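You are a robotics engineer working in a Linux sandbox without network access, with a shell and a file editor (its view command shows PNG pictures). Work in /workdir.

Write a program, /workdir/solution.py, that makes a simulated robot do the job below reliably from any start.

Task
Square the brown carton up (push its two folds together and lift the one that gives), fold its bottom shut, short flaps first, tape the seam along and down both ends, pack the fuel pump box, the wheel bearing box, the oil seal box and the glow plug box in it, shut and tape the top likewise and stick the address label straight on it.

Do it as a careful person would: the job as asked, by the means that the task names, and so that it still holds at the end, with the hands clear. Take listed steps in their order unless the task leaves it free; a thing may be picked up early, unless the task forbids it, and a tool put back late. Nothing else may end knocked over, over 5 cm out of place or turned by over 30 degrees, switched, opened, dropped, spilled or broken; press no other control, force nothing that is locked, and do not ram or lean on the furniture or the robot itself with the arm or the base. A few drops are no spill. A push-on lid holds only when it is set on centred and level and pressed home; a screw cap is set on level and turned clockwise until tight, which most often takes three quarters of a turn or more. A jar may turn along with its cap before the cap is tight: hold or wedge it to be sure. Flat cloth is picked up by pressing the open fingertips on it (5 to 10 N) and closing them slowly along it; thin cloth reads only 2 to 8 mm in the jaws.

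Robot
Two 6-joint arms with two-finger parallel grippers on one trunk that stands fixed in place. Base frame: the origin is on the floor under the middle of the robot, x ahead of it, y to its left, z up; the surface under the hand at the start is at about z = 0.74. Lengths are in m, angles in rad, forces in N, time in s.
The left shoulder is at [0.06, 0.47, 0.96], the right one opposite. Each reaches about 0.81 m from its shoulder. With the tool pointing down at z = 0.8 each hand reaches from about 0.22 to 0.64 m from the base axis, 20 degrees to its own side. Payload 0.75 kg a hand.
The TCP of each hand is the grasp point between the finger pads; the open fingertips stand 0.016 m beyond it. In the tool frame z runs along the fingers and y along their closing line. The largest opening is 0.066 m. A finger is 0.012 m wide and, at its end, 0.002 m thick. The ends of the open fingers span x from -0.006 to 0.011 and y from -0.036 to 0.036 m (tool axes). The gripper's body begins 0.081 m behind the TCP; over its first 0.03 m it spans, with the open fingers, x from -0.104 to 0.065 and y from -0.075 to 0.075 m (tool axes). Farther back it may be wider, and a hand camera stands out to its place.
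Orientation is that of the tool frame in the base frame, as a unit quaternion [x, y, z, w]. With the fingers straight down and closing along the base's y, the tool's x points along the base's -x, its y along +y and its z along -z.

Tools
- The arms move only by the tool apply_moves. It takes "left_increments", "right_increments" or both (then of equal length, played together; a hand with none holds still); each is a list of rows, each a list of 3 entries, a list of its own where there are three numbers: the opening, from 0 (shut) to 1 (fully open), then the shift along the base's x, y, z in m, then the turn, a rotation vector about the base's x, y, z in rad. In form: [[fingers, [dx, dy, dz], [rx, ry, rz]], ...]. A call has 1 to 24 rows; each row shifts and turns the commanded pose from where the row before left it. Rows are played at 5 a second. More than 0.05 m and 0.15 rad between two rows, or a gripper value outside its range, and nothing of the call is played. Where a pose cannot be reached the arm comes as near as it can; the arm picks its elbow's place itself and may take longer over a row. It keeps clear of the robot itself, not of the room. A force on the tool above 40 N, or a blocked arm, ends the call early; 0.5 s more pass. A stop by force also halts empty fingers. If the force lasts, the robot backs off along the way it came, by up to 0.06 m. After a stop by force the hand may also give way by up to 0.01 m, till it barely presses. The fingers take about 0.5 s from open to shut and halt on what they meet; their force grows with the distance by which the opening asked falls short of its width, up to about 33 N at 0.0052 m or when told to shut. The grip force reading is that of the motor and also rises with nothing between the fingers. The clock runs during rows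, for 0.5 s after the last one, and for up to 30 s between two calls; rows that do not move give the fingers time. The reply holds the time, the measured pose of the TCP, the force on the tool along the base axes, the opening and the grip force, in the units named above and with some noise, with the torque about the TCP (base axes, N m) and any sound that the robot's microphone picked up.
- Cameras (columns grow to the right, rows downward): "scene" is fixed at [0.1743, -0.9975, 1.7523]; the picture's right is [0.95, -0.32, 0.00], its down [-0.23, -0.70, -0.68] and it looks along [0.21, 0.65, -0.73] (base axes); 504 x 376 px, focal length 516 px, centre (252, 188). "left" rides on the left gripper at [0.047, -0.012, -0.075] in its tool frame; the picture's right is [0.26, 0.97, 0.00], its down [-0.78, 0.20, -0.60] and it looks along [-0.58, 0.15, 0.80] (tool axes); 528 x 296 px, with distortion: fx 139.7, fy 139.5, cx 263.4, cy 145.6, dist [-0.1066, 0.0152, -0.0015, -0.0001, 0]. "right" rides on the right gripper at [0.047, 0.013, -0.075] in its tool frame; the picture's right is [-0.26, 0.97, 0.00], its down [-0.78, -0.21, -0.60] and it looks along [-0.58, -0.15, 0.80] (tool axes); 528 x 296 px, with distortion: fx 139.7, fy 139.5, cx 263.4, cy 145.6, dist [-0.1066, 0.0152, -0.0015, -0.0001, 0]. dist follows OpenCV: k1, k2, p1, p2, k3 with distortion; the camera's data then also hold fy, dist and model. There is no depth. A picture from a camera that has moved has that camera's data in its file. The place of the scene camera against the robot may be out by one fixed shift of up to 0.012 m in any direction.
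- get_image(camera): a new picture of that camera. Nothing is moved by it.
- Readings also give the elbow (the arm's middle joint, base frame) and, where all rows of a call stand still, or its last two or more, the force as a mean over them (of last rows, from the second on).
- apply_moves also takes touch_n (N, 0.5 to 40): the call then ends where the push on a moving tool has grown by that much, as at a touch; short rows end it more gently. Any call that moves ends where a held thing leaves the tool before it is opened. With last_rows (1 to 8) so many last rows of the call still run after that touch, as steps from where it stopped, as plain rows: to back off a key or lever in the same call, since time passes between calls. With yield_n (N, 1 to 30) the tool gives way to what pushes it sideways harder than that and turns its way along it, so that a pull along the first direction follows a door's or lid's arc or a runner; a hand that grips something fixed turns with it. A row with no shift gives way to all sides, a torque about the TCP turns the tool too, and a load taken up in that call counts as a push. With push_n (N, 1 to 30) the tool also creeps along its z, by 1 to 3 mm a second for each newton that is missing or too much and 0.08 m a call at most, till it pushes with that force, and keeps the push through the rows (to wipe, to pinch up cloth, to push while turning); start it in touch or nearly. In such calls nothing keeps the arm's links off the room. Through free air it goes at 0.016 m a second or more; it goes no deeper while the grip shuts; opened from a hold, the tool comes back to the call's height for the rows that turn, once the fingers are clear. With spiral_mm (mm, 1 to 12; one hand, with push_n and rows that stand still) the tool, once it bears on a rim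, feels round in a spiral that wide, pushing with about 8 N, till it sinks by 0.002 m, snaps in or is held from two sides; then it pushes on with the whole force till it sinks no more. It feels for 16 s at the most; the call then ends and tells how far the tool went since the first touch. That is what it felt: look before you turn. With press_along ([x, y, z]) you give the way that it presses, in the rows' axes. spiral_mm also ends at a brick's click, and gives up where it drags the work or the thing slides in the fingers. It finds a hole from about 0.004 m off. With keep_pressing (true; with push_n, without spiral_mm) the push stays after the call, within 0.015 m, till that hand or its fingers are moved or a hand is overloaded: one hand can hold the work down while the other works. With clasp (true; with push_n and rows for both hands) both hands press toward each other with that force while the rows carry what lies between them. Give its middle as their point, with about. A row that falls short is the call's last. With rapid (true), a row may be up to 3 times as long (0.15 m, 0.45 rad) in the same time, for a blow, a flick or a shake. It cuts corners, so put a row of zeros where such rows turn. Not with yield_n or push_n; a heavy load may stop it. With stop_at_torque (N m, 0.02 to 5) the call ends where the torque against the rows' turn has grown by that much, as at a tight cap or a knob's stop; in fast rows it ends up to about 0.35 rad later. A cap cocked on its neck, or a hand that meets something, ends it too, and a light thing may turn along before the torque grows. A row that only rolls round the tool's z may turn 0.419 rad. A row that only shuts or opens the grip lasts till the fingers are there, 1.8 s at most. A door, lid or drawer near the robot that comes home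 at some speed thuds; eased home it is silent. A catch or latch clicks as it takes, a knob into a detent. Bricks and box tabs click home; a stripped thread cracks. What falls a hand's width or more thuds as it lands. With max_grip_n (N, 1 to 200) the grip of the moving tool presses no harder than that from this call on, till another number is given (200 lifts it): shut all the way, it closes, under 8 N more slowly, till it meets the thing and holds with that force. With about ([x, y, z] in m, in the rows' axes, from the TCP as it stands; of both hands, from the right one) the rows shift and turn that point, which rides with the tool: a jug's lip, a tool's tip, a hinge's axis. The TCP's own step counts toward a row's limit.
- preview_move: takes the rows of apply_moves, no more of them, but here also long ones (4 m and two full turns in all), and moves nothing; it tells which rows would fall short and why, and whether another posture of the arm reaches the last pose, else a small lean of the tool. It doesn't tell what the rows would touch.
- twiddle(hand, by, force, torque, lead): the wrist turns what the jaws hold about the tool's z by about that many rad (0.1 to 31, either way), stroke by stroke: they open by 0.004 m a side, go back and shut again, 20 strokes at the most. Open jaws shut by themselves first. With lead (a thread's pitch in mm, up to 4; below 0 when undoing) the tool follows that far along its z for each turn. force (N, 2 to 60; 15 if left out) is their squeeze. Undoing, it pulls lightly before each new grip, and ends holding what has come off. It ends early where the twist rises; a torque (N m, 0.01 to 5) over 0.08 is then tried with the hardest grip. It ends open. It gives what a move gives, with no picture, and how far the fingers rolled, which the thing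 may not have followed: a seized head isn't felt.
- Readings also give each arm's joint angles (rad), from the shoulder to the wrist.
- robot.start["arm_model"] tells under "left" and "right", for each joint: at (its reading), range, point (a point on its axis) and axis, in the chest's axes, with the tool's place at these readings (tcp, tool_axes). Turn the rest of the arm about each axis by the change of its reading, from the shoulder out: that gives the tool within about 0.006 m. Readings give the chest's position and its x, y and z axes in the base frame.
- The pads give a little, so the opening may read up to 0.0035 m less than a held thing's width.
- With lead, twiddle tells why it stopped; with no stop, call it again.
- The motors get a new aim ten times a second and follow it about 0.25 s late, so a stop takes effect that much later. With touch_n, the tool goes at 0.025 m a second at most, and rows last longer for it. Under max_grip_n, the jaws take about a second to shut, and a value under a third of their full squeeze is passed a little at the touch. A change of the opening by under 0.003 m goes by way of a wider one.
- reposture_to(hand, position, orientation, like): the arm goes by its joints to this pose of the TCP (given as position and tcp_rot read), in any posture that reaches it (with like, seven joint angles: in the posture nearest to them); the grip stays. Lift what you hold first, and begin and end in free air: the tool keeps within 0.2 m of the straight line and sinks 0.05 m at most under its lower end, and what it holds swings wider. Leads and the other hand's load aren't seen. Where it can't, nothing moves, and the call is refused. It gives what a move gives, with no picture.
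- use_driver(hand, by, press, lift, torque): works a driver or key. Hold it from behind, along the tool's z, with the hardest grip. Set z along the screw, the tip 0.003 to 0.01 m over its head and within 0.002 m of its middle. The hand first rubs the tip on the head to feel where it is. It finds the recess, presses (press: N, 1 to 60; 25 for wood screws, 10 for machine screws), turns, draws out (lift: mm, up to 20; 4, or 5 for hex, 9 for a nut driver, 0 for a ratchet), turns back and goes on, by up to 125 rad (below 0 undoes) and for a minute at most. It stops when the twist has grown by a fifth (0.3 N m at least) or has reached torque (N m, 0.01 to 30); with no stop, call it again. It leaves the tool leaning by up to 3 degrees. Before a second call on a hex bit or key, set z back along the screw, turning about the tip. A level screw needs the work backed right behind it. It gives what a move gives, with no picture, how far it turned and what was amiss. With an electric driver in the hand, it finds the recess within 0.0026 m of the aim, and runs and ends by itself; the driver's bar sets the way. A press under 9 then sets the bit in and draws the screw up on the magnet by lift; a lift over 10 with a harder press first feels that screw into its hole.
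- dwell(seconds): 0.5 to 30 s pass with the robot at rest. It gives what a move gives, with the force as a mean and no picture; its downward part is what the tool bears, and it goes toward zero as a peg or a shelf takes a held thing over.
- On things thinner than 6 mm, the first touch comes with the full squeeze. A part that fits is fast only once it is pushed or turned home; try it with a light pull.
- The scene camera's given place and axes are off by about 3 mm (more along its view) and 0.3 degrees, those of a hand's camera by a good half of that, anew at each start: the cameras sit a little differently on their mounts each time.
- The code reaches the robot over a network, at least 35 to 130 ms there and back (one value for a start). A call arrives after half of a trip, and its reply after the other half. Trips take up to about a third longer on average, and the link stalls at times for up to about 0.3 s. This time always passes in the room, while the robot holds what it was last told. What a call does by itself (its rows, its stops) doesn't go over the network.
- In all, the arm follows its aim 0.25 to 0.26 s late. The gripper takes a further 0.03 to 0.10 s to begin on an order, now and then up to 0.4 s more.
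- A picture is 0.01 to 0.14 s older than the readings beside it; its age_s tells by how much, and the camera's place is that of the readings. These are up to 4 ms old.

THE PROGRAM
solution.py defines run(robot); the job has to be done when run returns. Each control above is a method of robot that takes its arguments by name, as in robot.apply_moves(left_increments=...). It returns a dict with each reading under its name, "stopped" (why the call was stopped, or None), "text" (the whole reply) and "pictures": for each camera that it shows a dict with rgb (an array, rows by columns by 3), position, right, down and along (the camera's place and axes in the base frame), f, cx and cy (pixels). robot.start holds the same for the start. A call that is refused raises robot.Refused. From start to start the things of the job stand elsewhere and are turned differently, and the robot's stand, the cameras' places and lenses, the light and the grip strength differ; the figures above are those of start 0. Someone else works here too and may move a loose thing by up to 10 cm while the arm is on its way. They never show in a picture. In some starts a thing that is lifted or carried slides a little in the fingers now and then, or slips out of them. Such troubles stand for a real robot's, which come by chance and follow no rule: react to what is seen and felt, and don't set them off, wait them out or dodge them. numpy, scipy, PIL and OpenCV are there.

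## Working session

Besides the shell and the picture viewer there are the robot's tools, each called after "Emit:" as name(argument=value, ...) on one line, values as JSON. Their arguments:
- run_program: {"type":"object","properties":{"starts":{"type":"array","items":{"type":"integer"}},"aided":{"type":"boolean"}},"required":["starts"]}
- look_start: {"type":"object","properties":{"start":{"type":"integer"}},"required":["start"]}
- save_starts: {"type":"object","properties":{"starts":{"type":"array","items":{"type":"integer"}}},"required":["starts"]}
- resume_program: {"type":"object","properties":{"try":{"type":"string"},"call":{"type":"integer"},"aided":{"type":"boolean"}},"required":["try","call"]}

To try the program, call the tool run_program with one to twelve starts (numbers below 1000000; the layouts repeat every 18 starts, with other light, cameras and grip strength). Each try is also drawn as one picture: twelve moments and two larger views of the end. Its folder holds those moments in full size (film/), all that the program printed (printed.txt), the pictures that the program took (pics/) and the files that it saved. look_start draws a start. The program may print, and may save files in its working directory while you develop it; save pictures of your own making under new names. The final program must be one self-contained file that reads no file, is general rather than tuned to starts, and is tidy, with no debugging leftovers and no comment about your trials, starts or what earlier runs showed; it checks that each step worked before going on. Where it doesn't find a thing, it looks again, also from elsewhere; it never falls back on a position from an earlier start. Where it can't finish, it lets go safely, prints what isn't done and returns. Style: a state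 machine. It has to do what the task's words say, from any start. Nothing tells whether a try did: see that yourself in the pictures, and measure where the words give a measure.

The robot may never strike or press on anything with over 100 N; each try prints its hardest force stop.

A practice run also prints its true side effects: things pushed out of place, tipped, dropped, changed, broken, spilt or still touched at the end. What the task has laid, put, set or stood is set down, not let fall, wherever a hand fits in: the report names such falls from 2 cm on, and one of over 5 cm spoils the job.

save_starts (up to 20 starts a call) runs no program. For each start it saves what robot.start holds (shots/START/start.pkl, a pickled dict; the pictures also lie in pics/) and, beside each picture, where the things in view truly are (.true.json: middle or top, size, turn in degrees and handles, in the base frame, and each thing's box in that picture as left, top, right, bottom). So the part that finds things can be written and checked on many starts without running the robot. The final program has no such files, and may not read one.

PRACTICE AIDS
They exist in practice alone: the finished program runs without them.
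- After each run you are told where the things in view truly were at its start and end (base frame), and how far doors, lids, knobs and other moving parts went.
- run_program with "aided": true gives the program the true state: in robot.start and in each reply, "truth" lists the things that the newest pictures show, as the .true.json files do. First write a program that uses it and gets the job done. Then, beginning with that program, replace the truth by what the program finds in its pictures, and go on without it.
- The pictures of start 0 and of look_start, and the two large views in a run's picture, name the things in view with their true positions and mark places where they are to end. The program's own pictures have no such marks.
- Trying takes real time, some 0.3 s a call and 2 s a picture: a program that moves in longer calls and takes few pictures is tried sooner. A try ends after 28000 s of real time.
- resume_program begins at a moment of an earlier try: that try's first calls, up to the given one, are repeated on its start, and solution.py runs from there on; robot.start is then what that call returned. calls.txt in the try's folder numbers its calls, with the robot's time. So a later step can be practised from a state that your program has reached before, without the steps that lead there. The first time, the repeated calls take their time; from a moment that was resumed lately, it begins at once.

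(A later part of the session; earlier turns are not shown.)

```bash
cd /workdir; cat src/60_job.py
```

```text
# ---------------------------------------------------------------- the job

def tip_at(point, tool):
    """The frame that has the middle of the fingertips at a point."""
    return pose(point - tool[:, 2] * FINGERTIP, tool)


def lower_tip_at(point, tool, opening):
    """The frame that has the lower one of the open fingertips at a point."""
    return tip_at(point + tool[:, 1] * np.sign(tool[2, 1]) * opening * OPENING / 2, tool)


def raised(frame, height):
    return shifted(frame, Z * height)


def level(points, height):
    return np.column_stack([points, np.full(len(points), height)])


def carton_axes(turn, rise):
    """The carton's axes with its length along an azimuth and its UPPER flaps raised out of the level."""
    return yawed(turn) @ spin(X * rad(90 - rise))


def into_flap(carton, slant):
    """Tool axes for a pinch on an UPPER long flap, from the carton's axes."""
    along, across, up = carton.T
    return facing(pointing(-up * np.cos(rad(slant)) - along * np.sin(rad(slant)), across), -along)


SURVEY = {"right": [((0.38, -0.50, 0.98), (0, 0, 0)), ((0.44, -0.42, 0.93), (-40, 15, 0))],
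          "left": [((0.38, 0.16, 0.98), (0, 0, 0)), ((0.30, 0.22, 0.92), (-20, 30, 0)),
                   ((0.38, 0.02, 0.94), (-60, 40, 0)), ((0.36, 0.0, 1.0), (-70, 45, -90)),
                   ((0.40, 0.08, 0.92), (-90, 0, 0))],
          "right again": [((0.40, -0.22, 1.02), (0, 0, 0)), ((0.38, -0.04, 0.93), (30, 10, 0)),
                          ((0.34, -0.14, 0.94), (60, 45, 0)), ((0.42, -0.28, 0.98), (150, 15, 0)),
                          ((0.30, -0.32, 0.94), (20, 35, 0))]}
HOOK = vec(0.012, -0.1258, 0)          # where, on the flat carton, a finger first meets its rim
SHOWN = pose((0.31, -0.2, 1.07), into_flap(carton_axes(-135, 50), 25))
COURSE = 150                           # the azimuth of the carton's length while it is worked on
CREASING = 3                           # seconds for which a flap is held bent
UNSEEN = [(pose((0.5, 0, 0.77)), vec(0.7, 1.6, 0.1)), (pose((0.72, -0.2, 0.87)), vec(0.3, 0.8, 0.28))]


class Job:
    """The state machine. Each state is a method that does a step, checks it and names the next."""

    def __init__(self, robot):
        self.rig = Rig(robot, self.obstacles)
        self.left, self.right = self.rig.arms
        self.flat, self.gun, self.leaflet = FlatCarton("brown carton"), Gun("tape gun"), Leaflet("leaflet")
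        self.feeder, self.boxes = Feeder("address label"), [Box(name) for name in BOXES]
        self.things = [self.flat, self.gun, self.leaflet, self.feeder, *self.boxes]
        self.carton, self.in_hand = None, set()

    def standing(self):
        """Everything that stands about and is not in a hand."""
        things = [thing for thing in self.things if thing.found] + [self.carton] * bool(self.carton)
        return [thing for thing in things if thing not in self.in_hand]

    def obstacles(self):
        return [block for thing in self.standing() for block in thing.blocks()] or UNSEEN

    def park(self, arm):
        """Takes an arm aside, to where it least hides the middle of the bench from the scene camera."""
        def hiding(frame):
            q, merit = arm.posture_for([frame])
            balls = body(arm.side, q, OPENING) if merit > 1 else np.array([[*self.eye, 1.0]])
            lines = np.linspace(self.eye, np.column_stack([patch(0.3, 0.5, (0.42, -0.1)), np.full(16, 0.82)]), 40)
            return (norm(lines[:, :, None] - balls[:, :3], axis=3) < balls[:, 3] + 0.02).any((0, 2)).sum()

        side = -SIDES[arm.side]
        places = [(0.36, 0.27, 1.03), (0.33, 0.45, 1.03), (0.3, 0.62, 1.03), (0.45, 0.35, 1.08)]
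        frames = [pose((x, y * side, z), leaning(azimuth(vec(x, y * side, 0) - SHOULDERS[arm.side]), 10))
                  for x, y, z in places]
        arm.travel(min(frames, key=hiding))

    def look(self, *cameras):
        return [self.rig.shot(camera) for camera in cameras]

    def room(self, *ignored):
        """A function that gives for points how far they are from the things on the bench."""
        return distance_to([block for thing in self.standing() if thing not in ignored for block in thing.blocks()])

    def find_again(self, thing, *cameras):
        """Looks where a thing is now; tells how far it is from where it was."""
        before, shots = thing.x.copy(), self.look(*cameras)
        others = [other for other in self.standing() if other is not thing]
        if not (locate(thing, shots, others, before, 0.13) or locate(thing, shots, others)):
            raise Trouble(f"the {thing.name} is not in sight")
        thing.x[2] = before[2] + wrap(thing.x[2] - before[2], thing.symmetry)
        return norm(thing.x[:2] - before[:2])

    def follow(self, shots, shift=0.008, turn=2.5, corner=0.0, flaps=0.0):
        """Lays the carton's model on new pictures; the numbers tell how far it may be out."""
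        carton = self.carton
        free = (vec(1, 0.3, 0.8), vec(0.4, 1, 0.4)) if carton.hanging else (FLAT, Z)
        carton.put(carton.frame())
        carton.believe(np.r_[free[0] * shift, free[1] * turn, corner, np.broadcast_to(flaps, 4), np.zeros(4)])
        others = [thing for thing in self.standing() if thing is not carton]
        fit([carton], shots, [carton], (14, 8), others)
        support = fit([carton], shots, [carton] + [shot.play for shot in shots if shot.side], (), others).support()
        carton.quality = support.sum() / (len(support) + 5)

    def survey(self):
        rig, start = self.rig, self.rig.robot.start["pictures"]
        self.eye = np.array(start["scene"]["position"])
        shots = [rig.shot("scene", start["scene"])]
        for name, views in SURVEY.items():
            arm = getattr(self, name.split()[0])
            arm.reposture(arm.aim_q)
            for where, how in views:
                arm.travel(pose(where, leaning(*how)))
                shots.append(rig.shot(arm.side))
            if name != "right":
                self.park(arm)
        shots.append(rig.shot("scene"))
        calibrate(rig, self.things, shots)
        self.edge = bench_edge([shots[0], shots[-1]])
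        for arm in rig.arms:
            arm.aim_q = arm.q
        return "lay_out"

    # -------- squaring the carton up

    def lay_out(self):
        """Drags the flat carton, if need be, to where the right hand has room at its near rim."""
        flat, arm, room = self.flat, self.right, self.room(self.flat)
        rim = level(border(*flat.parts[0][1][:2], count=25), 0.004)

        def after(change):
            return pose(place(flat.frame()) + vec(*change[:2], 0), yawed(flat.x[2] + change[2]))

        def cost(change):
            frame = after(change)
            cramped = (2 * max(max(0.325, self.edge + 0.025) - apply(frame, HOOK)[0], 0)
                       + max(norm((apply(frame, (-0.135, -0.06, 0)) - SHOULDERS["left"]) * FLAT) - 0.72, 0))
            crowded = max(0.006 - room(apply(frame, rim)).min(), 0) if any(change) else 0
            return norm(change[:2]) + 0.002 * abs(change[2]) + 0.05 * any(change) + 8 * cramped + 80 * crowded

        for _ in range(3):
            change = min(product(np.arange(-12, 25) * 0.005, np.arange(-4, 5) * 0.01, np.arange(-4, 5) * 3), key=cost)
            if not any(change):
                break
            grip = pose(Z * (0.0125 + FINGERTIP), leaning(90, 0))
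            arm.grip = 1.0
            arm.travel(raised(flat.frame() @ grip, 0.1), flat.frame() @ grip, after(change) @ grip)
            if self.find_again(flat, "right", "scene") > 0.012:
                continue
            arm.move(raised(flat.frame() @ grip, 0.01))
            arm.touch(-Z, 0.025, "the flat carton")
            arm.press(-Z * 4 + unit(vec(*change[:2], 1e-9)) * FLAT * 3)
            arm.move(raised(after(change) @ grip, place(arm.aim)[2] - place(after(change) @ grip)[2]), speed=0.05)
            arm.let_up(Z * 0.14)
            flat.x += change
            self.find_again(flat, "right", "scene")
        return "take_flap"

    def take_flap(self):
        """The left hand holds the flat carton down; the right one works a finger under its upper long flap."""
        flat, left, right = self.flat, self.left, self.right

        def hook(*where):
            """The lower fingertip at a place by the rim, the hand as flat as the robot's stand allows."""
            frames = [lower_tip_at(apply(flat.frame(), HOOK + where), into_flap(carton_axes(flat.x[2], rise), 25), 0.45)
                      for rise in range(40, 60, 2)]
            return next((frame for frame in frames if right.gap_to_stand(frame) > 0), frames[-1])

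        def tip():
            return min((apply(inv(flat.frame()) @ right.frame, (0, k * right.width / 2, FINGERTIP)) - HOOK
                        for k in (1, -1)), key=lambda point: point[2])

        def hold(x, y, toward, tilt):
            frame = tip_at(apply(flat.frame(), (x, y, 0.008)), leaning(toward, tilt))
            return [raised(frame, 0.1), raised(frame, -0.01)]

        above, below = left.choose([hold(x, y, toward, tilt) for x, y in product((-0.075, -0.135), (0, -0.06))
                                    for toward, tilt in product((-45, -65, -85), (25, 35, 45, 55))])
        left.grip, right.grip = 1.0, 0.45
        left.travel(above, below)
        right.travel(raised(hook(0, -0.009, 0), 0.09), hook(0, -0.009, 0), hook(0.06, 0.02, 0.01), wrist=-1)
        if self.find_again(flat, "left", "right", "scene") > 0.015:
            return "lay_out"
        self.rig.move({left: [raised(below, 0.022)], right: [raised(hook(0, -0.009, 0), 0.01)]})
        left.touch(-Z, 0.03, "the flat carton")
        left.press(-Z * 10)
        right.settle()
        right.touch(-Z, 0.025, "the bench")
        floor = tip()[2]
        right.move(raised(hook(0, -0.009, 0), floor + 0.001))
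        right.touch(flat.frame()[:3, 1], 0.035, "the carton's rim", force=3)
        rim = tip()[1]
        right.move(hook(0, rim + 0.008, floor + 0.007), speed=0.02)
        right.settle(Z)
        right.move(hook(-0.012, rim + 0.016, floor + 0.007), hook(0.062, rim + 0.028, floor + 0.008), speed=0.03)
        right.grip = 0.0
        right.move(hook(0.062, rim + 0.012, floor + 0.014), speed=0.04)
        right.fingers(0.0)
        if right.width < 0.0008:
            raise Trouble("the right hand missed the flap")
        left.let_up(Z * 0.12)
        self.park(left)
        return "lift"

    def lift(self):
        right = self.right
        along, grip = self.flat.frame()[:3, 0], place(right.aim)
        rise = deg(np.arccos(abs(right.aim[2, 1])))
        flat = turned(self.flat.frame(), spin(along * rad(8 - rise)), grip)
        right.take(apply(flat, level(patch(0.367, 0.25, count=6), 0.005)), 0.03)
        self.flat.found = False
        right.move(shifted(right.aim, vec(0.005, 0, 0.04)),
                   shifted(turned(right.aim, spin(along * rad(rise - 26)), grip), vec(0.005, 0, 0.15)), speed=0.07)
        if not 0.0008 < right.width < 0.0048:
            raise Trouble("the right hand does not hold one flap alone")
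        right.travel(SHOWN)
        self.carton = Carton(right.frame @ pose(axes=into_flap(np.eye(3), 25).T) @ pose((0.006, 0, 0.003)), 6)
        self.carton.flaps[UPPER, RIGHT] = -8.5
        return "square_up"

    def square_up(self):
        """With a long wall's flap in each hand, pushes the folds together till the carton stays square."""
        carton, left, right = self.carton, self.left, self.right

        def pinch(back, aside=0.0):
            tool = into_flap(axes(carton.frame()) @ spin(X * rad(10)), -35)
            return pose(carton.flap_point(LEFT, FLAP, 0.055) - tool[:, 2] * back + carton.frame()[:3, 1] * aside, tool)

        left.grip, shots = 0.38, self.look("right", "scene")
        views = [pinch(0.09, -0.07), pinch(0.07, 0.06), pinch(0.06)]
        left.travel(*views, pinch(0))
        for view in views:
            left.move(view)
            shots += self.look("left")
        self.follow(shots, shift=0.007, turn=6, corner=0.8, flaps=vec(0, 0, 2.5, 0))
        left.move(pinch(0.022))
        left.settle()
        left.move(pinch(-0.006), speed=0.04)
        left.fingers(0.0)
        if not 0.0008 < left.width < 0.0042:
            raise Trouble("the left hand did not get hold of the lower flap")
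        start, frame, corner = {left: left.aim, right: right.aim}, axes(carton.frame()), carton.x[6]
        hold = inv(right.frame) @ carton.frame() @ carton.anchor()

        def shear(angles):
            shifts = [frame @ (heading(angle) - heading(corner)) * WIDTH for angle in angles]
            self.rig.move({left: [shifted(start[left], -shift * 0.3) for shift in shifts],
                           right: [shifted(start[right], shift * 0.7) for shift in shifts]}, speed=0.07)

        shear(np.linspace(corner, 142, 18)[1:])
        self.rig.robot.dwell(seconds=CREASING)
        shear(np.linspace(142, 92, 8)[1:])
        left.fingers(0.35)
        self.rig.move({left: [shifted(left.aim, -left.aim[:3, 2] * 0.03)], right: [shifted(right.aim, -frame[:, 2] * 0.03)]})
        carton.base, carton.x[:7] = right.frame @ hold, (0, 0, 0, 0, 0, 0, 89)
        self.follow(self.look("left", "right", "scene"), shift=0.006, turn=3, corner=5, flaps=vec(2, 0, 4, 0))
        self.park(left)
        return "stand_up"

    def workplace(self):
        """The middle of the carton while it is worked on: on the bench, with room round it and for the gun."""
        room = self.room(self.carton)
        walls = level(border(LENGTH, WIDTH, count=8), BENCH + 0.02) @ yawed(COURSE).T
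        roll = heading(COURSE) * -0.2 + Z * (BENCH + 0.1)

        def cost(middle):
            return (norm(middle - vec(0.39, -0.2, 0)) + 6 * max(self.edge + 0.115 - middle[0], 0)
                    + 3 * max(0.06 - room(walls + middle).min(), 0) + 4 * max(0.075 - room([roll + middle])[0], 0))

        return min(level(patch(0.1, 0.1, (0.385, -0.21), 20), 0), key=cost)

    def stand_up(self):
        """Stands the carton on its top flaps."""
        carton, arm = self.carton, self.right
        goal = pose(self.workplace() + Z * (BENCH + HINGES[LEFT] + FLAP), yawed(COURSE + (90 - carton.x[6]) * 0.5))
        for height in (0.09, 0.018):
            hold = inv(arm.frame) @ carton.frame()
            arm.move(raised(goal, height) @ inv(hold))
            carton.put(arm.frame @ hold)
            self.follow(self.look("right", "left", "scene"), shift=0.006, turn=3, corner=2, flaps=vec(0, 0, 3, 0))
        arm.move(raised(goal, 0.004) @ inv(inv(arm.frame) @ carton.frame()), speed=0.04)
        arm.touch(-Z, 0.025, "the bench", force=3)
        arm.release(0.45)
        arm.shift(-arm.aim[:3, 2] * 0.07)
        carton.hanging = False
        carton.put(goal)
        self.follow(self.look("right", "left", "scene"), corner=2, flaps=vec(0, 0, 3, 0))
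        return "fold_short"

    # -------- folding the flaps

    def rake(self, wall):
        """Folds a short flap with the sloping back of a finger, so that the carton is pressed down as well."""
        carton, arm, out = self.carton, self.right, self.carton.walls()[2][wall]
        angles = rad(np.linspace(carton.flaps[UPPER, wall], 53, 5))
        way = [(FLAP * np.sin(a) - 0.018, FLAP * np.cos(a) - 0.016) for a in angles]
        way = [np.add(way[0], (-0.004, 0.05)), np.add(way[0], (-0.004, 0.012)), *way,
               (0.053, 0.013), (0.054, -0.002), (0.046, -0.018)]
        tools = [leaning(azimuth(out), 30, roll) for roll in (90, -90)]
        frames = arm.choose([[tip_at(carton.near(wall, *point) - tool[:, 0] * 0.015, tool) for point in way] for tool in tools])
        arm.grip = 0.0
        arm.travel(*frames)
        arm.move(frames[1])
        arm.settle()
        arm.move(*frames[2:], speed=0.05)
        arm.settle(Z)
        self.rig.robot.dwell(seconds=CREASING)
        arm.move(raised(frames[-2], 0.13))

    def fold_short(self):
        for wall in (FAR, NEAR):
            self.rake(wall)
            self.carton.flaps[UPPER, wall] = 66
            self.follow(self.look("right", "scene"), corner=1.5, flaps=np.eye(4)[wall] * 7 + 1)
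        return "fold_long"

    def swing(self, arm, wall, tool, along, first, last):
        """The frames in which a fingertip follows a long flap round its hinge, 2 cm short of its rim."""
        return [tip_at(self.carton.flap_point(wall, 0.056, along, angle), tool) for angle in np.linspace(first, last, 6)]

    def fold_long(self):
        """The right hand holds both short flaps down from between them while the left one folds a long flap."""
        carton, left, right = self.carton, self.left, self.right
        course, across, _ = axes(carton.frame()).T
        rims = [carton.flap_point(wall) for wall in (NEAR, FAR)]
        middle, hinge = sum(rims) / 2 + across * 0.035, carton.near(NEAR, 0, 0)[2]
        gap = abs((rims[0] - rims[1]) @ course)
        grip = tip_at(middle - Z * (0.008 + max(gap - 0.07, 0) * 1.18), facing(pointing(-Z, course), -across))
        start = carton.flaps[UPPER, LEFT] - 14
        plans = [self.swing(left, LEFT, leaning(toward, tilt, roll), 0.06, start, 88)
                 for toward, tilt, roll in product((-70, -80, -90), (45, 55), (0, 180))]
        arc = left.choose(plans)
        left.grip, right.grip = 0.0, 0.3
        right.travel(raised(grip, 0.11), raised(grip, -0.03))
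        left.travel(shifted(arc[0], -across * 0.02), *arc)
        right.move(grip)
        right.settle()
        right.fingers(1.0)
        width, top = right.width, middle[2] - hinge
        for height in np.linspace(top, -0.002, 5)[1:]:
            narrowing = 2 * (np.sqrt(FLAP ** 2 - height ** 2) - np.sqrt(FLAP ** 2 - top ** 2))
            right.grip = min((width - narrowing + 0.002) / OPENING, 1)
            right.move(raised(grip, height - top), speed=0.03)
        right.settle(Z)
        left.move(*arc[:4], speed=0.05)
        right.fingers(0.2)
        right.shift(Z * 0.13)
        left.move(*arc[4:], speed=0.05)
        left.press(-Z * 8)
        carton.flaps[UPPER] = 90, 90, carton.flaps[UPPER, RIGHT], 90
        self.follow(self.look("right", "left", "scene"), corner=1.5, flaps=2)
        return "shut"

    def shut(self):
        """The right hand folds the other long flap; then the left one holds both, a fingertip on each."""
        carton, left, right = self.carton, self.left, self.right
        course, across, _ = axes(carton.frame()).T
        start = carton.flaps[UPPER, RIGHT] - 14
        arc = right.choose([self.swing(right, RIGHT, leaning(azimuth(-across), tilt, roll), 0.04, start, 88)
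                            for tilt, roll in product((30, 40), (0, 180))])
        right.grip = 0.0
        right.travel(shifted(arc[0], across * 0.02), *arc)
        right.move(*arc, speed=0.05)
        right.press(-Z * 6)
        seam = (carton.near(LEFT, 0, 0.002) + carton.near(RIGHT, 0, 0.002)) / 2 + course * 0.07
        roll = 180 * (left.aim[2, 0] > 0)
        hold = tip_at(seam, leaning(azimuth(-course) - 22, 45, roll))
        left.let_up(Z * 0.008)
        left.grip = 0.9
        left.move(raised(hold, 0.008), hold, speed=0.05)
        left.press(-Z * 12)
        right.let_up(Z * 0.12)
        carton.flaps[UPPER] = 90
        self.follow(self.look("right", "left", "scene"), corner=1.5, flaps=2)
        return "take_gun"
```

```bash
cd /workdir; cat src/30_vision.py src/40_things.py
```

```text
# ---------------------------------------------------------------- fitting shapes to pictures

class Unknown:
    """Numbers to be estimated, with what is believed of them beforehand."""

    def __init__(self, value, spread=0.0):
        self.x = np.array(value, float)
        self.believe(spread)

    def believe(self, spread):
        self.mean, self.spread = self.x.copy(), np.broadcast_to(spread, self.x.shape).astype(float)


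@lru_cache
def pixel_rays(lens, width, height):
    """Unit rays, in the camera's axes, of every second pixel."""
    fx, fy, cx, cy, k1, k2 = lens[:6]
    x, y = np.meshgrid((np.arange(0, width, 2) + 0.5 - cx) / fx, (np.arange(0, height, 2) + 0.5 - cy) / fy)
    true, seen = np.linspace(0, 3, 300), np.hypot(x, y) + 1e-9
    scale = np.interp(seen, true * (1 + k1 * true ** 2 + k2 * true ** 4), true) / seen
    rays = np.dstack([x * scale, y * scale, np.ones_like(x)])
    return (rays / norm(rays, axis=2, keepdims=True)).astype(np.float32)


class Shot:
    """One picture. Its camera's frame follows the calibration."""

    def __init__(self, picture, mount, balls, arm=None):
        self.rgb = np.asarray(picture["rgb"], np.uint8)
        self.size = vec(*self.rgb.shape[1::-1])
        self.given = pose(picture["position"], np.column_stack([picture[k] for k in ("right", "down", "along")]))
        self.lens = (picture["f"], picture.get("fy", picture["f"]), picture["cx"], picture["cy"],
                     *picture.get("dist", [0] * 5)[:4])
        self.mount, self.side = mount, arm and arm.side
        self.unknowns = [mount]
        if arm:
            self.q, self.offsets, self.play = arm.read_q, arm.offsets, Unknown(np.zeros(6), JOINT_PLAY)
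            self.given = inv(forward(arm.side, self.q)) @ self.given
            self.unknowns += [self.offsets, self.play]
        image = self.rgb.astype(np.float32)
        self.smooth = cv2.GaussianBlur(image, (0, 0), 0.6)
        self.level = cv2.GaussianBlur(image.mean(2), (0, 0), 2.5) + 25
        self.hsv = cv2.cvtColor(self.smooth / 255, cv2.COLOR_RGB2HSV)
        self.robot = self.robot_depth(balls)

    def frame(self):
        frame = self.given @ pose(self.mount.x[:3], spin(self.mount.x[3:]))
        return forward(self.side, self.q + self.offsets.x + self.play.x) @ frame if self.side else frame

    def pixels(self, local):
        """Pixels of points that are given in the camera's axes."""
        fx, fy, cx, cy, k1, k2, p1, p2 = self.lens
        depth = np.maximum(local[..., 2], 1e-4)
        x, y = local[..., 0] / depth, local[..., 1] / depth
        r2 = np.minimum(x * x + y * y, 30)
        gain = 1 + k1 * r2 + k2 * r2 * r2
        return np.stack([(x * gain + 2 * p1 * x * y + p2 * (r2 + 2 * x * x)) * fx + cx,
                         (y * gain + 2 * p2 * x * y + p1 * (r2 + 2 * y * y)) * fy + cy], -1)

    def project(self, points):
        return self.pixels(apply(inv(self.frame()), points))

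    @staticmethod
    def sample(image, pixels):
        grid = np.asarray(pixels, np.float32).reshape(-1, pixels.shape[-2], 2)
        values = cv2.remap(image, grid, None, cv2.INTER_LINEAR, borderMode=cv2.BORDER_REPLICATE)
        return values.reshape(pixels.shape[:-1] + image.shape[2:])

    def robot_depth(self, balls):
        """For each pixel, how far away the robot is if that is what it shows."""
        rays = pixel_rays(self.lens, *self.size)
        depth = np.full(rays.shape[:2], 9.0, np.float32)
        for centre, radius in zip(apply(inv(self.frame()), balls[:, :3]), balls[:, 3]):
            distance = norm(centre)
            if distance > radius * 1.05:
                cone = min(np.arcsin(radius / distance) * 1.5 + 0.03, 1.5)
                hit = rays @ (centre / distance).astype(np.float32) > np.cos(cone)
                depth[hit] = np.minimum(depth[hit], distance)
        depth = cv2.resize(depth, self.rgb.shape[1::-1], interpolation=cv2.INTER_NEAREST)
        colourful = np.ptp(self.smooth, axis=2) > 24
        grey = ((self.hsv[..., 2] < 0.45) & ~colourful).astype(np.uint8)
        grey = cv2.dilate(cv2.morphologyEx(grey, cv2.MORPH_OPEN, np.ones((3, 3))), np.ones((7, 7)))
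        return np.where(grey > 0, depth, np.float32(9))

    def shows(self, local, pixels):
        """Whether points lie in the picture and in front of the robot."""
        inside = (pixels > 2).all(-1) & (pixels < self.size - 3).all(-1) & (local[..., 2] > 0.015)
        return inside & (self.sample(self.robot, pixels) > norm(local, axis=-1))

    def colour(self, name):
        """From 0 to 1, how well each pixel matches a named colour."""
        match = 1.0
        for channel, (low, high, soft) in enumerate(COLOURS[name]):
            off = self.hsv[..., channel] - (low + high) / 2
            off = wrap(off) if channel == 0 else off
            match = match * np.clip(((high - low) / 2 - np.abs(off)) / soft + 0.5, 0, 1)
        return match.astype(np.float32)

    def look_at(self, image, points):
        """An image's values at points of the room, and which of the points can be seen."""
        local = apply(inv(self.frame()), points)
        pixels = self.pixels(local)
        return self.sample(image, pixels), self.shows(local, pixels)


JOINT_PLAY = rad(vec(0.12, 0.1, 0.12, 0.3, 0.3, 0.25))
ANY_HUE = (-400, 400, 1)
COLOURS = {"red": ((-15, 12, 5), (0.33, 2, 0.15), (0.2, 2, 0.1)),
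           "orange": ((20, 40, 4), (0.72, 2, 0.08), (0.45, 2, 0.15)),
           "yellow": ((42, 65, 5), (0.4, 2, 0.15), (0.4, 2, 0.15)),
           "green": ((90, 170, 15), (0.25, 2, 0.12), (0.12, 2, 0.08)),
           "blue": ((200, 245, 10), (0.38, 2, 0.15), (0.18, 2, 0.1)),
           "tan": ((28, 46, 4), (0.2, 0.68, 0.08), (0.5, 2, 0.2)),
           "brown": ((12, 46, 5), (0.3, 0.85, 0.1), (0.15, 2, 0.1)),
           "white": (ANY_HUE, (-1, 0.2, 0.08), (0.6, 2, 0.15)),
           "dark": (ANY_HUE, (-1, 2, 0.1), (-1, 0.33, 0.12))}


def hidden(eye, points, faces):
    """Which points lie behind one of the faces (each a corner and two sides)."""
    corner, a, b = faces[:, 0], faces[:, 1], faces[:, 2]
    normal, rays = np.cross(a, b), points - eye
    depth = ((corner - eye) * normal).sum(1) / (rays @ normal.T + 1e-15)
    behind = (depth > 0) & (depth < 1 - 0.004 / norm(rays, axis=1, keepdims=True))
    for dual in (np.cross(b, normal), np.cross(normal, a)):
        dual = dual / (normal * normal).sum(1, keepdims=True)
        share = ((eye - corner) * dual).sum(1) + depth * (rays @ dual.T)
        behind &= (share > 0) & (share < 1)
    return behind.any(1)


def slopes(function, unknowns, free):
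    """The derivatives of a function by all free numbers; it depends on the given unknowns only."""
    value = function()
    result = np.zeros((len(free),) + value.shape)
    for row, (unknown, index) in enumerate(free):
        if unknown in unknowns:
            unknown.x[index] += 1e-5
            result[row] = (function() - value) / 1e-5
            unknown.x[index] -= 1e-5
    return value, result


class Evidence:
    """The contrast across each visible piece of edge, and how the free numbers move that piece.

    Steps of the free numbers are counted in units of their spread."""
    PITCH = 0.5

    def __init__(self, things, shots, unknowns, reach, others=()):
        self.free = [(u, i) for u in unknowns for i in np.flatnonzero(u.spread)]
        self.spread = vec(*[u.spread[i] for u, i in self.free])
        self.start = vec(*[u.x[i] - u.mean[i] for u, i in self.free]) / self.spread
        self.offsets = np.arange(-reach, reach + 0.01, self.PITCH)
        shapes = [slopes(thing.edges, [thing], self.free) for thing in things]
        edges, motion = np.concatenate([s[0] for s in shapes]), np.concatenate([s[1] for s in shapes], 1)
        faces = np.concatenate([thing.faces() for thing in (*things, *others)])
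        parts = [self.measure(shot, edges, motion, faces) for shot in shots]
        self.shot = np.repeat(np.arange(len(shots)), [len(part[0]) for part in parts])
        self.edge, self.pixels, self.slope, self.contrast = (np.concatenate(p) for p in zip(*parts))
        self.slope *= self.spread

    def measure(self, shot, edges, motion, faces):
        view, swing = slopes(lambda: inv(shot.frame()), shot.unknowns, self.free)
        share = np.linspace(0, 1, 61)[1::2]
        points = edges[:, None, 0] + share[:, None] * (edges[:, None, 1] - edges[:, None, 0])
        local = apply(view, points)
        pixels = shot.pixels(local)
        run = np.cumsum(norm(np.gradient(pixels, axis=1), axis=2), 1) / 3.5 + 0.5
        edge, at = np.nonzero((np.diff(np.floor(run), axis=1, prepend=0) > 0) & shot.shows(local, pixels))
        seen = ~hidden(place(shot.frame()), points[edge, at], faces)
        edge, at = edge[seen], at[seen]
        points, local, pixels = points[edge, at], local[edge, at], pixels[edge, at]
        if not len(edge):
            return edge, pixels, np.zeros((0, len(self.free))), np.zeros((0, len(self.offsets)))
        lens = np.stack([shot.pixels(local + d * 1e-5) - pixels for d in (X, Y, Z)], -1) / 1e-5
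        along = np.einsum("nij,nj->ni", lens, (edges[edge, 1] - edges[edge, 0]) @ axes(view).T)
        along /= norm(along, axis=1, keepdims=True) + 1e-12
        across = along[:, ::-1] * [-1, 1]
        weight = share[at, None]
        moves = (motion[:, edge, 0] * (1 - weight) + motion[:, edge, 1] * weight) @ axes(view).T
        moves += np.einsum("fij,nj->fni", swing[:, :3, :3], points) + swing[:, None, :3, 3]
        slope = np.einsum("ni,nij,fnj->nf", across, lens, moves, optimize=True)
        steps = np.arange(self.offsets[0] - 1, self.offsets[-1] + 1.01, self.PITCH)
        line = pixels[:, None] + across[:, None] * steps[:, None]
        profile = sum(shot.sample(shot.smooth, line + along[:, None] * k) for k in (-3, -1, 1, 3)) / 4
        change, line = profile[:, 4:] - profile[:, :-4], line[:, 2:-2]
        tint = change - change.mean(2, keepdims=True)
        contrast = (norm(change, axis=2) + 2 * norm(tint, axis=2)) / shot.sample(shot.level, line)
        around = cv2.blur(contrast, (15, 1), borderType=cv2.BORDER_REFLECT)
        contrast = contrast ** 2 / (contrast ** 2 + (0.08 + 1.2 * around) ** 2)
        return edge, pixels, slope, np.where(shot.shows(local[:, None], line), contrast, 0.2)

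    def score(self, steps, contrast):
        index = np.rint(steps @ self.slope.T / self.PITCH).astype(int) + len(self.offsets) // 2
        values = contrast[np.arange(len(contrast)), np.clip(index, 0, len(self.offsets) - 1)]
        return values.sum(1) - 1.5 * ((self.start + steps) ** 2).sum(1)

    def search(self, width):
        """The best step that a random search finds."""
        random, count = np.random.default_rng(0), len(self.free)
        contrast = cv2.GaussianBlur(cv2.dilate(self.contrast, np.ones((1, 3))), (7, 1), 1.5)
        contrast[:, [0, -1]] = 0.15
        steps = random.normal(size=(3000, count)) * width * random.random((3000, 1)) ** 0.5
        steps[0] = 0
        for _ in range(14):
            best = steps[np.argsort(-self.score(steps, contrast))[:25]]
            noise = random.normal(size=(600, count)) * width * 0.05 ** random.random((600, 1))
            noise *= random.random((600, count)) < random.uniform(0.1, 0.8, (600, 1))
            steps = np.vstack([best, np.repeat(best, 24, 0) + noise])
        return best[0]

    def polish(self, step):
        """The step that lays the edges on the nearest ridges of contrast."""
        ridges = self.contrast ** 4
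        for blur in np.geomspace(1.5, 0.7, 10):
            near = ridges * np.exp(-0.5 * ((self.offsets - (self.slope @ step)[:, None]) / blur) ** 2)
            total = near.sum(1) + 1e-9
            weighted = self.slope.T * (0.5 * total / (total + 0.1))
            step = np.linalg.solve(weighted @ self.slope + np.eye(len(step)),
                                   weighted @ (near @ self.offsets / total) - self.start)
        return step

    def take(self, step):
        for (unknown, index), change in zip(self.free, step * self.spread):
            unknown.x[index] += change

    def support(self):
        """For each piece of edge, the contrast right at it."""
        return self.contrast[:, np.abs(self.offsets) < 0.9].max(1)


def fit(things, shots, unknowns, reaches=(16, 8), others=()):
    """Adjusts the unknowns till the things' edges lie on those in the pictures."""
    for stage, reach in enumerate((*reaches, 5)):
        evidence = Evidence(things, shots, unknowns, reach, others)
        if len(evidence.edge):
            step = evidence.search(0.4 ** stage) if stage < len(reaches) else np.zeros(len(evidence.free))
            evidence.take(evidence.polish(step))
    return Evidence(things, shots, [], 5, others)


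# ---------------------------------------------------------------- the things of the job

BENCH = 0.74
BOXES = {"fuel pump box": ("red", (0.085, 0.052, 0.04)),
         "wheel bearing box": ("blue", (0.056, 0.056, 0.024)),
         "oil seal box": ("green", (0.052, 0.052, 0.032)),
         "glow plug box": ("yellow", (0.095, 0.028, 0.028))}


def block_faces(frame, size):
    sides = (axes(frame) * size).T
    corner = place(frame) - sides.sum(0) / 2
    return np.array([(corner + sides[i] * k, sides[i - 1], sides[i - 2]) for i in range(3) for k in (0, 1)])


def block_edges(frame, size):
    sides = (axes(frame) * size).T
    corner = place(frame) - sides.sum(0) / 2
    return np.array([corner + sides[i - 1] * j + sides[i - 2] * k + np.outer((0, 1), sides[i])
                     for i in range(3) for j in (0, 1) for k in (0, 1)])


def distance_to(blocks):
    """A function that gives for points how far they are from the nearest block."""
    views, halves = np.array([inv(b[0]) for b in blocks]), np.array([b[1] / 2 for b in blocks])

    def distance(points):
        over = np.abs(np.einsum("bij,nj->nbi", views[:, :3, :3], points) + views[:, :3, 3]) - halves
        return (norm(np.maximum(over, 0), axis=2) + np.minimum(over.max(2), 0)).min(1)

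    return distance


def outline(corners):
    return np.stack([corners, np.roll(corners, -1, 0)], 1)


def circle(centre, radius, count=14):
    return outline(np.array([centre + heading(360 * k / count) * radius for k in range(count)]))


def patch(width, depth, centre=(0, 0), count=4):
    """Points all over a rectangle."""
    share = (np.arange(count) + 0.5) / count - 0.5
    return np.array([(a * width, b * depth) for a in share for b in share]) + centre


def border(width, depth, centre=(0, 0), count=5):
    """Points along the sides of a rectangle."""
    share = np.linspace(-0.5, 0.5, count)
    return np.array([(a * width, b * depth) for a in share for b in share if 0.5 in (abs(a), abs(b))]) + centre


class Thing(Unknown):
    """Something that stands on a level surface: its numbers are x, y and its turn.

    parts: middle and size of the blocks that cover it.
    probes: colour, height, points and weight of the spots by which it is recognised."""
    symmetry, parts, probes = 360, (), ()

    def __init__(self, name):
        super().__init__(np.zeros(3))
        self.name, self.floor, self.found = name, BENCH, False

    def frame(self):
        return pose((*self.x[:2], self.floor), yawed(self.x[2]))

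    def blocks(self):
        return [(self.frame() @ pose(centre), vec(*size)) for centre, size in self.parts]

    def edges(self):
        return np.concatenate([block_edges(*block) for block in self.blocks()])

    def faces(self):
        return np.concatenate([block_faces(*block) for block in self.blocks()])


class Box(Thing):
    def __init__(self, name):
        super().__init__(name)
        colour, size = BOXES[name]
        self.size, self.parts = vec(*size), [((0, 0, size[2] / 2), size)]
        self.symmetry = 90 if size[0] == size[1] else 180
        self.probes = [(colour, size[2] * 0.7, patch(*size[:2]), 1.3),
                       (colour, size[2] * 0.7, border(size[0] + 0.024, size[1] + 0.024), -1.0)]


class FlatCarton(Thing):
    """x runs from the fold of the upper short wall to the other fold, y toward the top flaps."""
    parts = [((0, 0, 0.0045), (0.367, 0.2516, 0.009))]
    probes = [("tan", 0.008, np.vstack([patch(0.33, 0.2), border(0.35, 0.23, count=8)]), 1.0),
              ("tan", 0.008, border(0.4, 0.28, count=8), -1.0)]

    def edges(self):
        top = outline(np.array([(-0.1835, -0.1258, 0.0065), (0.184, -0.1258, 0.014),
                                (0.184, 0.1258, 0.014), (-0.1835, 0.1258, 0.0065)]))
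        slots = [[(x, k * 0.052, 0.01), (x, k * 0.123, 0.01)] for x in (-0.0375, -0.0313) for k in (1, -1)]
        return apply(self.frame(), np.concatenate([top, top * FLAT, slots]))

    def faces(self):
        return block_faces(self.frame() @ pose(Z * 0.003), vec(0.367, 0.25, 0.006))


class Feeder(Thing):
    """The label on its feeder. The origin lies under the label's middle; its free edge is at -y."""
    LABEL = vec(0.076, 0.114)
    HEIGHT = 0.075
    parts = [((0, 0.03, 0.036), (0.119, 0.106, 0.072)), ((0, 0, HEIGHT), (*LABEL, 0.001))]
    probes = [("white", HEIGHT, patch(*LABEL), 1.0), ("white", HEIGHT, border(0.1, 0.14), -1.0),
              ("dark", 0.07, np.vstack([patch(0.01, 0.06, (x, 0)) for x in (-0.05, 0.05)]), 0.3)]

    def edges(self):
        label = np.array([(i, j, 0) for i, j in ((1, 1), (1, -1), (-1, -1), (-1, 1))]) * (*self.LABEL, 0) / 2
        casing = np.delete(block_edges(*self.blocks()[0]), 2, 0)
        return np.concatenate([casing, apply(self.frame(), outline(label + Z * self.HEIGHT))])


class Leaflet(Thing):
    """A sheet that leans back toward +y."""
    parts = [((0, 0.0126 * k, 0.022 + 0.044 * k), (0.42, 0.193 - 0.0252 * k, 0.044)) for k in range(6)]
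    SHEET = np.array([(-0.21, -0.0965, 0), (0.21, -0.0965, 0), (0.21, 0.055, 0.262), (-0.21, 0.055, 0.262)])
    probes = [("white", 0.015, patch(0.41, 0, (0, -0.089), 6), 0.5),
              ("white", 0.13, patch(0.41, 0, (0, -0.021), 6), 0.5),
              ("brown", 0.0, patch(0.41, 0.02, (0, -0.115), 6), 0.5),
              ("white", 0.03, np.array([(-0.24, -0.08), (0.24, -0.08)]), -0.4)]

    def edges(self):
        return apply(self.frame(), outline(self.SHEET))

    def faces(self):
        a, b, _, d = apply(self.frame(), self.SHEET)
        return np.array([(a, b - a, d - a)])


class Gun(Thing):
    """The tape gun on its side: x runs to its nose, and the roller stands out toward -y."""
    HANDLE, ROLL, ROLLER = vec(-0.0865, -0.017, 0.029), vec(0.0378, 0.009, 0.029), vec(0.142, -0.051, 0.029)
    parts = [(HANDLE, (0.129, 0.0215, 0.031)), (ROLL, (0.11, 0.11, 0.05)), ((0.125, -0.035, 0.029), (0.058, 0.056, 0.056))]
    probes = [("red", 0.04, patch(0.12, 0.014, HANDLE[:2]), 0.5), ("red", 0.054, patch(0.04, 0.04, ROLL[:2]), 0.4),
              ("orange", 0.053, circle(ROLL, 0.047)[:, 0, :2], 0.4), ("red", 0.04, border(0.15, 0.06, HANDLE[:2]), -0.4)]

    def edges(self):
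        rings = [circle(self.ROLL + Z * 0.024, 0.055), circle(self.ROLL + Z * 0.024, 0.0377)]
        return np.concatenate([block_edges(*self.blocks()[0]), apply(self.frame(), np.concatenate(rings))])

    def faces(self):
        core = block_faces(self.frame() @ pose(self.ROLL), vec(0.085, 0.085, 0.046))
        return np.concatenate([block_faces(*self.blocks()[0]), core])


LEFT, NEAR, RIGHT, FAR = range(4)
UPPER, LOWER = 0, 1
LENGTH, WIDTH, CARD, FLAP = 0.22, 0.15, 0.0035, 0.076
HINGES = vec(0.0505, 0.047, 0.0505, 0.047)


class Carton(Unknown):
    """The carton as four hinged walls with eight flaps.

    Its x runs along the LEFT wall toward the NEAR one, its z toward the UPPER flaps.
    Numbers: a shift and a turn of its frame, the angle between LEFT and FAR, the flaps' angles."""
    name, floor = "carton", None

    def __init__(self, base, corner):
        super().__init__(np.r_[np.zeros(6), corner, np.zeros(8)])
        self.base, self.hanging = base, True

    def anchor(self):
        """What its shift and turn refer to: the rim of the flap by which it hangs, else its middle."""
        if not self.hanging:
            return np.eye(4)
        hinge = heading(self.x[6]) * WIDTH / 2 + Y * CARD / 2 + Z * HINGES[RIGHT]
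        return pose(hinge, spin(X * rad(self.flaps[UPPER, RIGHT]))) @ pose(Z * FLAP)

    def frame(self):
        return self.base @ pose(self.x[:3], spin(rad(self.x[3:6]))) @ inv(self.anchor())

    def put(self, frame):
        self.base, self.x[:6] = frame @ self.anchor(), 0

    @property
    def flaps(self):
        return self.x[7:].reshape(2, 4)

    def walls(self):
        """For each wall its middle, its direction, its outward normal and its length."""
        frame, slant = self.frame(), heading(self.x[6])
        along = np.array([X, slant, -X, -slant]) @ axes(frame).T
        out = np.cross(along, frame[:3, 2])
        lengths = vec(LENGTH, WIDTH, LENGTH, WIDTH)
        middles = place(frame) + np.roll(along * lengths[:, None], 1, 0) / 2 + out * CARD / 2
        return middles, along, out, lengths

    def flap_point(self, wall, reach=FLAP, along=0.0, angle=None, end=UPPER):
        middles, directions, out, _ = self.walls()
        up = self.frame()[:3, 2] * (1 - 2 * end)
        angle = rad(self.flaps[end, wall] if angle is None else angle)
        return (middles[wall] + directions[wall] * along + up * HINGES[wall]
                + (up * np.cos(angle) - out[wall] * np.sin(angle)) * reach)

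    def near(self, wall, inward, height, along=0.0):
        """A point given from the middle of an UPPER flap's hinge."""
        _, directions, out, _ = self.walls()
        return self.flap_point(wall, 0) - out[wall] * inward + Z * height + directions[wall] * along

    def faces(self):
        middles, along, out, lengths = self.walls()
        up, angles = self.frame()[:3, 2], rad(self.flaps)[..., None]
        full, narrow = along * (lengths[:, None] + CARD), along * (lengths[:, None] - 0.004)
        faces = [np.stack([middles - full / 2 - np.outer(HINGES, up), full, np.outer(HINGES, up) * 2], 1)]
        for end, way in enumerate((up, -up)):
            reach = (way * np.cos(angles[end]) - out * np.sin(angles[end])) * FLAP
            faces.append(np.stack([middles - narrow / 2 + np.outer(HINGES, way), narrow, reach], 1))
        return np.concatenate(faces)

    def edges(self):
        """Four wall corners, then for each flap its hinge, its two sides and its rim."""
        corner, a, b = self.faces().swapaxes(0, 1)
        sides = [(corner, corner + a), (corner, corner + b), (corner + a, corner + a + b), (corner + b, corner + a + b)]
        sides = np.array(sides).transpose(2, 0, 1, 3)
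        return np.concatenate([sides[:4, 1], sides[4:].reshape(-1, 2, 3)])

    def blocks(self):
        corner, a, b = self.faces().swapaxes(0, 1)
        frames = [pose(c + (p + q) / 2, np.column_stack([unit(p), unit(q), unit(np.cross(p, q))]))
                  for c, p, q in zip(corner, a, b)]
        return [(frame, vec(norm(p), norm(q), 0.008)) for frame, p, q in zip(frames, a, b)]


def top_view(shots, colour, grid):
    """How much of a colour the pictures show at each point of a grid."""
    values, seen = np.array([shot.look_at(shot.colour(colour), grid) for shot in shots], np.float32).swapaxes(0, 1)
    return ((values * seen).sum(0) + 0.05) / (seen.sum(0) + 0.2)


def bench_edge(shots):
    """The x of the bench's near edge."""
    x, y = np.meshgrid(np.arange(0.12, 0.4, 0.003), np.linspace(-0.5, 0.15, 60))
    grid = np.dstack([x, y, np.full_like(x, BENCH)])
    values, seen = np.array([shot.look_at(shot.colour("brown"), grid) for shot in shots], float).swapaxes(0, 1)
    return x[0, np.argmax(np.cumsum(((0.45 - values) * seen).sum((0, 1))))]


def sightings(thing, shots, others, centre, radius, cell=0.004):
    """For each turn of a thing, the place where its colours suit best, the best first."""
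    steps = np.arange(-radius - 0.25, radius + 0.25, cell)
    x, y = np.meshgrid(centre[0] + steps[(centre[0] + steps > 0.05) & (centre[0] + steps < 1.0)], centre[1] + steps)
    views = [top_view(shots, colour, np.dstack([x, y, np.full_like(x, thing.floor + height)]))
             for colour, height, _, _ in thing.probes]
    allowed = (np.hypot(x - centre[0], y - centre[1]) < radius) & (x > 0.2) & (x < 0.92)
    for frame, size in (block for other in others if other.floor == thing.floor for block in other.blocks()):
        local = apply(inv(frame), np.dstack([x, y, x]))
        allowed &= (np.abs(local[..., :2]) > size[:2] / 2 + min(thing.parts[0][1][:2]) * 0.4).any(2)
    found = []
    for turn in np.arange(0, thing.symmetry, 6.0):
        match = 0
        for view, (_, _, points, weight) in zip(views, thing.probes):
            cells = np.rint(points @ yawed(turn)[:2, :2].T / cell).astype(int)
            half = np.abs(cells).max()
            kernel = np.zeros((2 * half + 1,) * 2, np.float32)
            np.add.at(kernel, (cells[:, 1] + half, cells[:, 0] + half), weight / len(cells))
            match = match + cv2.filter2D(view, -1, kernel, borderType=cv2.BORDER_REPLICATE)
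        best = np.argmax(np.where(allowed, match, -9))
        found.append((float(match.flat[best]), vec(x.flat[best], y.flat[best], turn)))
    return sorted(found, key=lambda sighting: -sighting[0])


def locate(thing, shots, others=(), centre=(0.5, -0.15), radius=0.62):
    """Finds a thing by its colours and lays it on its edges. Tells whether it was found."""
    before, trials = thing.x.copy(), []
    apart = 20 if isinstance(thing, Box) else 100
    for match, x in sightings(thing, shots, others, centre, radius):
        if match > 0.35 and len(trials) < 6 and all(abs(wrap(x[2] - t[1], thing.symmetry)) > apart for t in trials):
            thing.x = x.copy()
            thing.believe(vec(0.008, 0.008, 8 if isinstance(thing, Box) else 4))
            support = fit([thing], shots, [thing], (10,), others).support()
            trials.append((min(match, 1) ** 0.25 * support.sum() / (len(support) + 5), x[2], thing.x.copy()))
    thing.quality, _, x = max(trials, key=lambda trial: trial[0], default=(0, 0, before))
    thing.x = x if thing.quality > 0.33 else before
    return thing.quality > 0.33


def calibrate(rig, things, shots):
    """Finds the things, and with them the errors of the joints' readings and of the cameras' mounts."""
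    carton, scene = things[0], [shot for shot in shots if not shot.side]
    hands = [shot for shot in shots if shot.side]
    carton.found = locate(carton, scene) or locate(carton, hands)
    if not carton.found:
        return
    carton.believe(vec(0.012, 0.012, 1))
    for arm in rig.arms:
        fit([carton], [shot for shot in hands if shot.side == arm.side], [carton, arm.offsets], (26, 12))
    plays, offsets = [shot.play for shot in hands], [arm.offsets for arm in rig.arms]
    fit([carton], hands, [carton, *offsets], (14,))
    fit([carton], scene, [rig.mounts["scene"]], (14,))
    for thing in things[1:]:
        thing.found = locate(thing, shots, [other for other in things if other.found and other is not thing])
    known = [thing for thing in things if thing.found]
    for thing in known:
        thing.believe(vec(0.02, 0.02, 5))
    fit(known, shots, [*known, *offsets], (8,))
    for _ in range(3):
        evidence = fit(known, shots, [*known, *offsets, *plays, *rig.mounts.values()], ())
    return evidence
```

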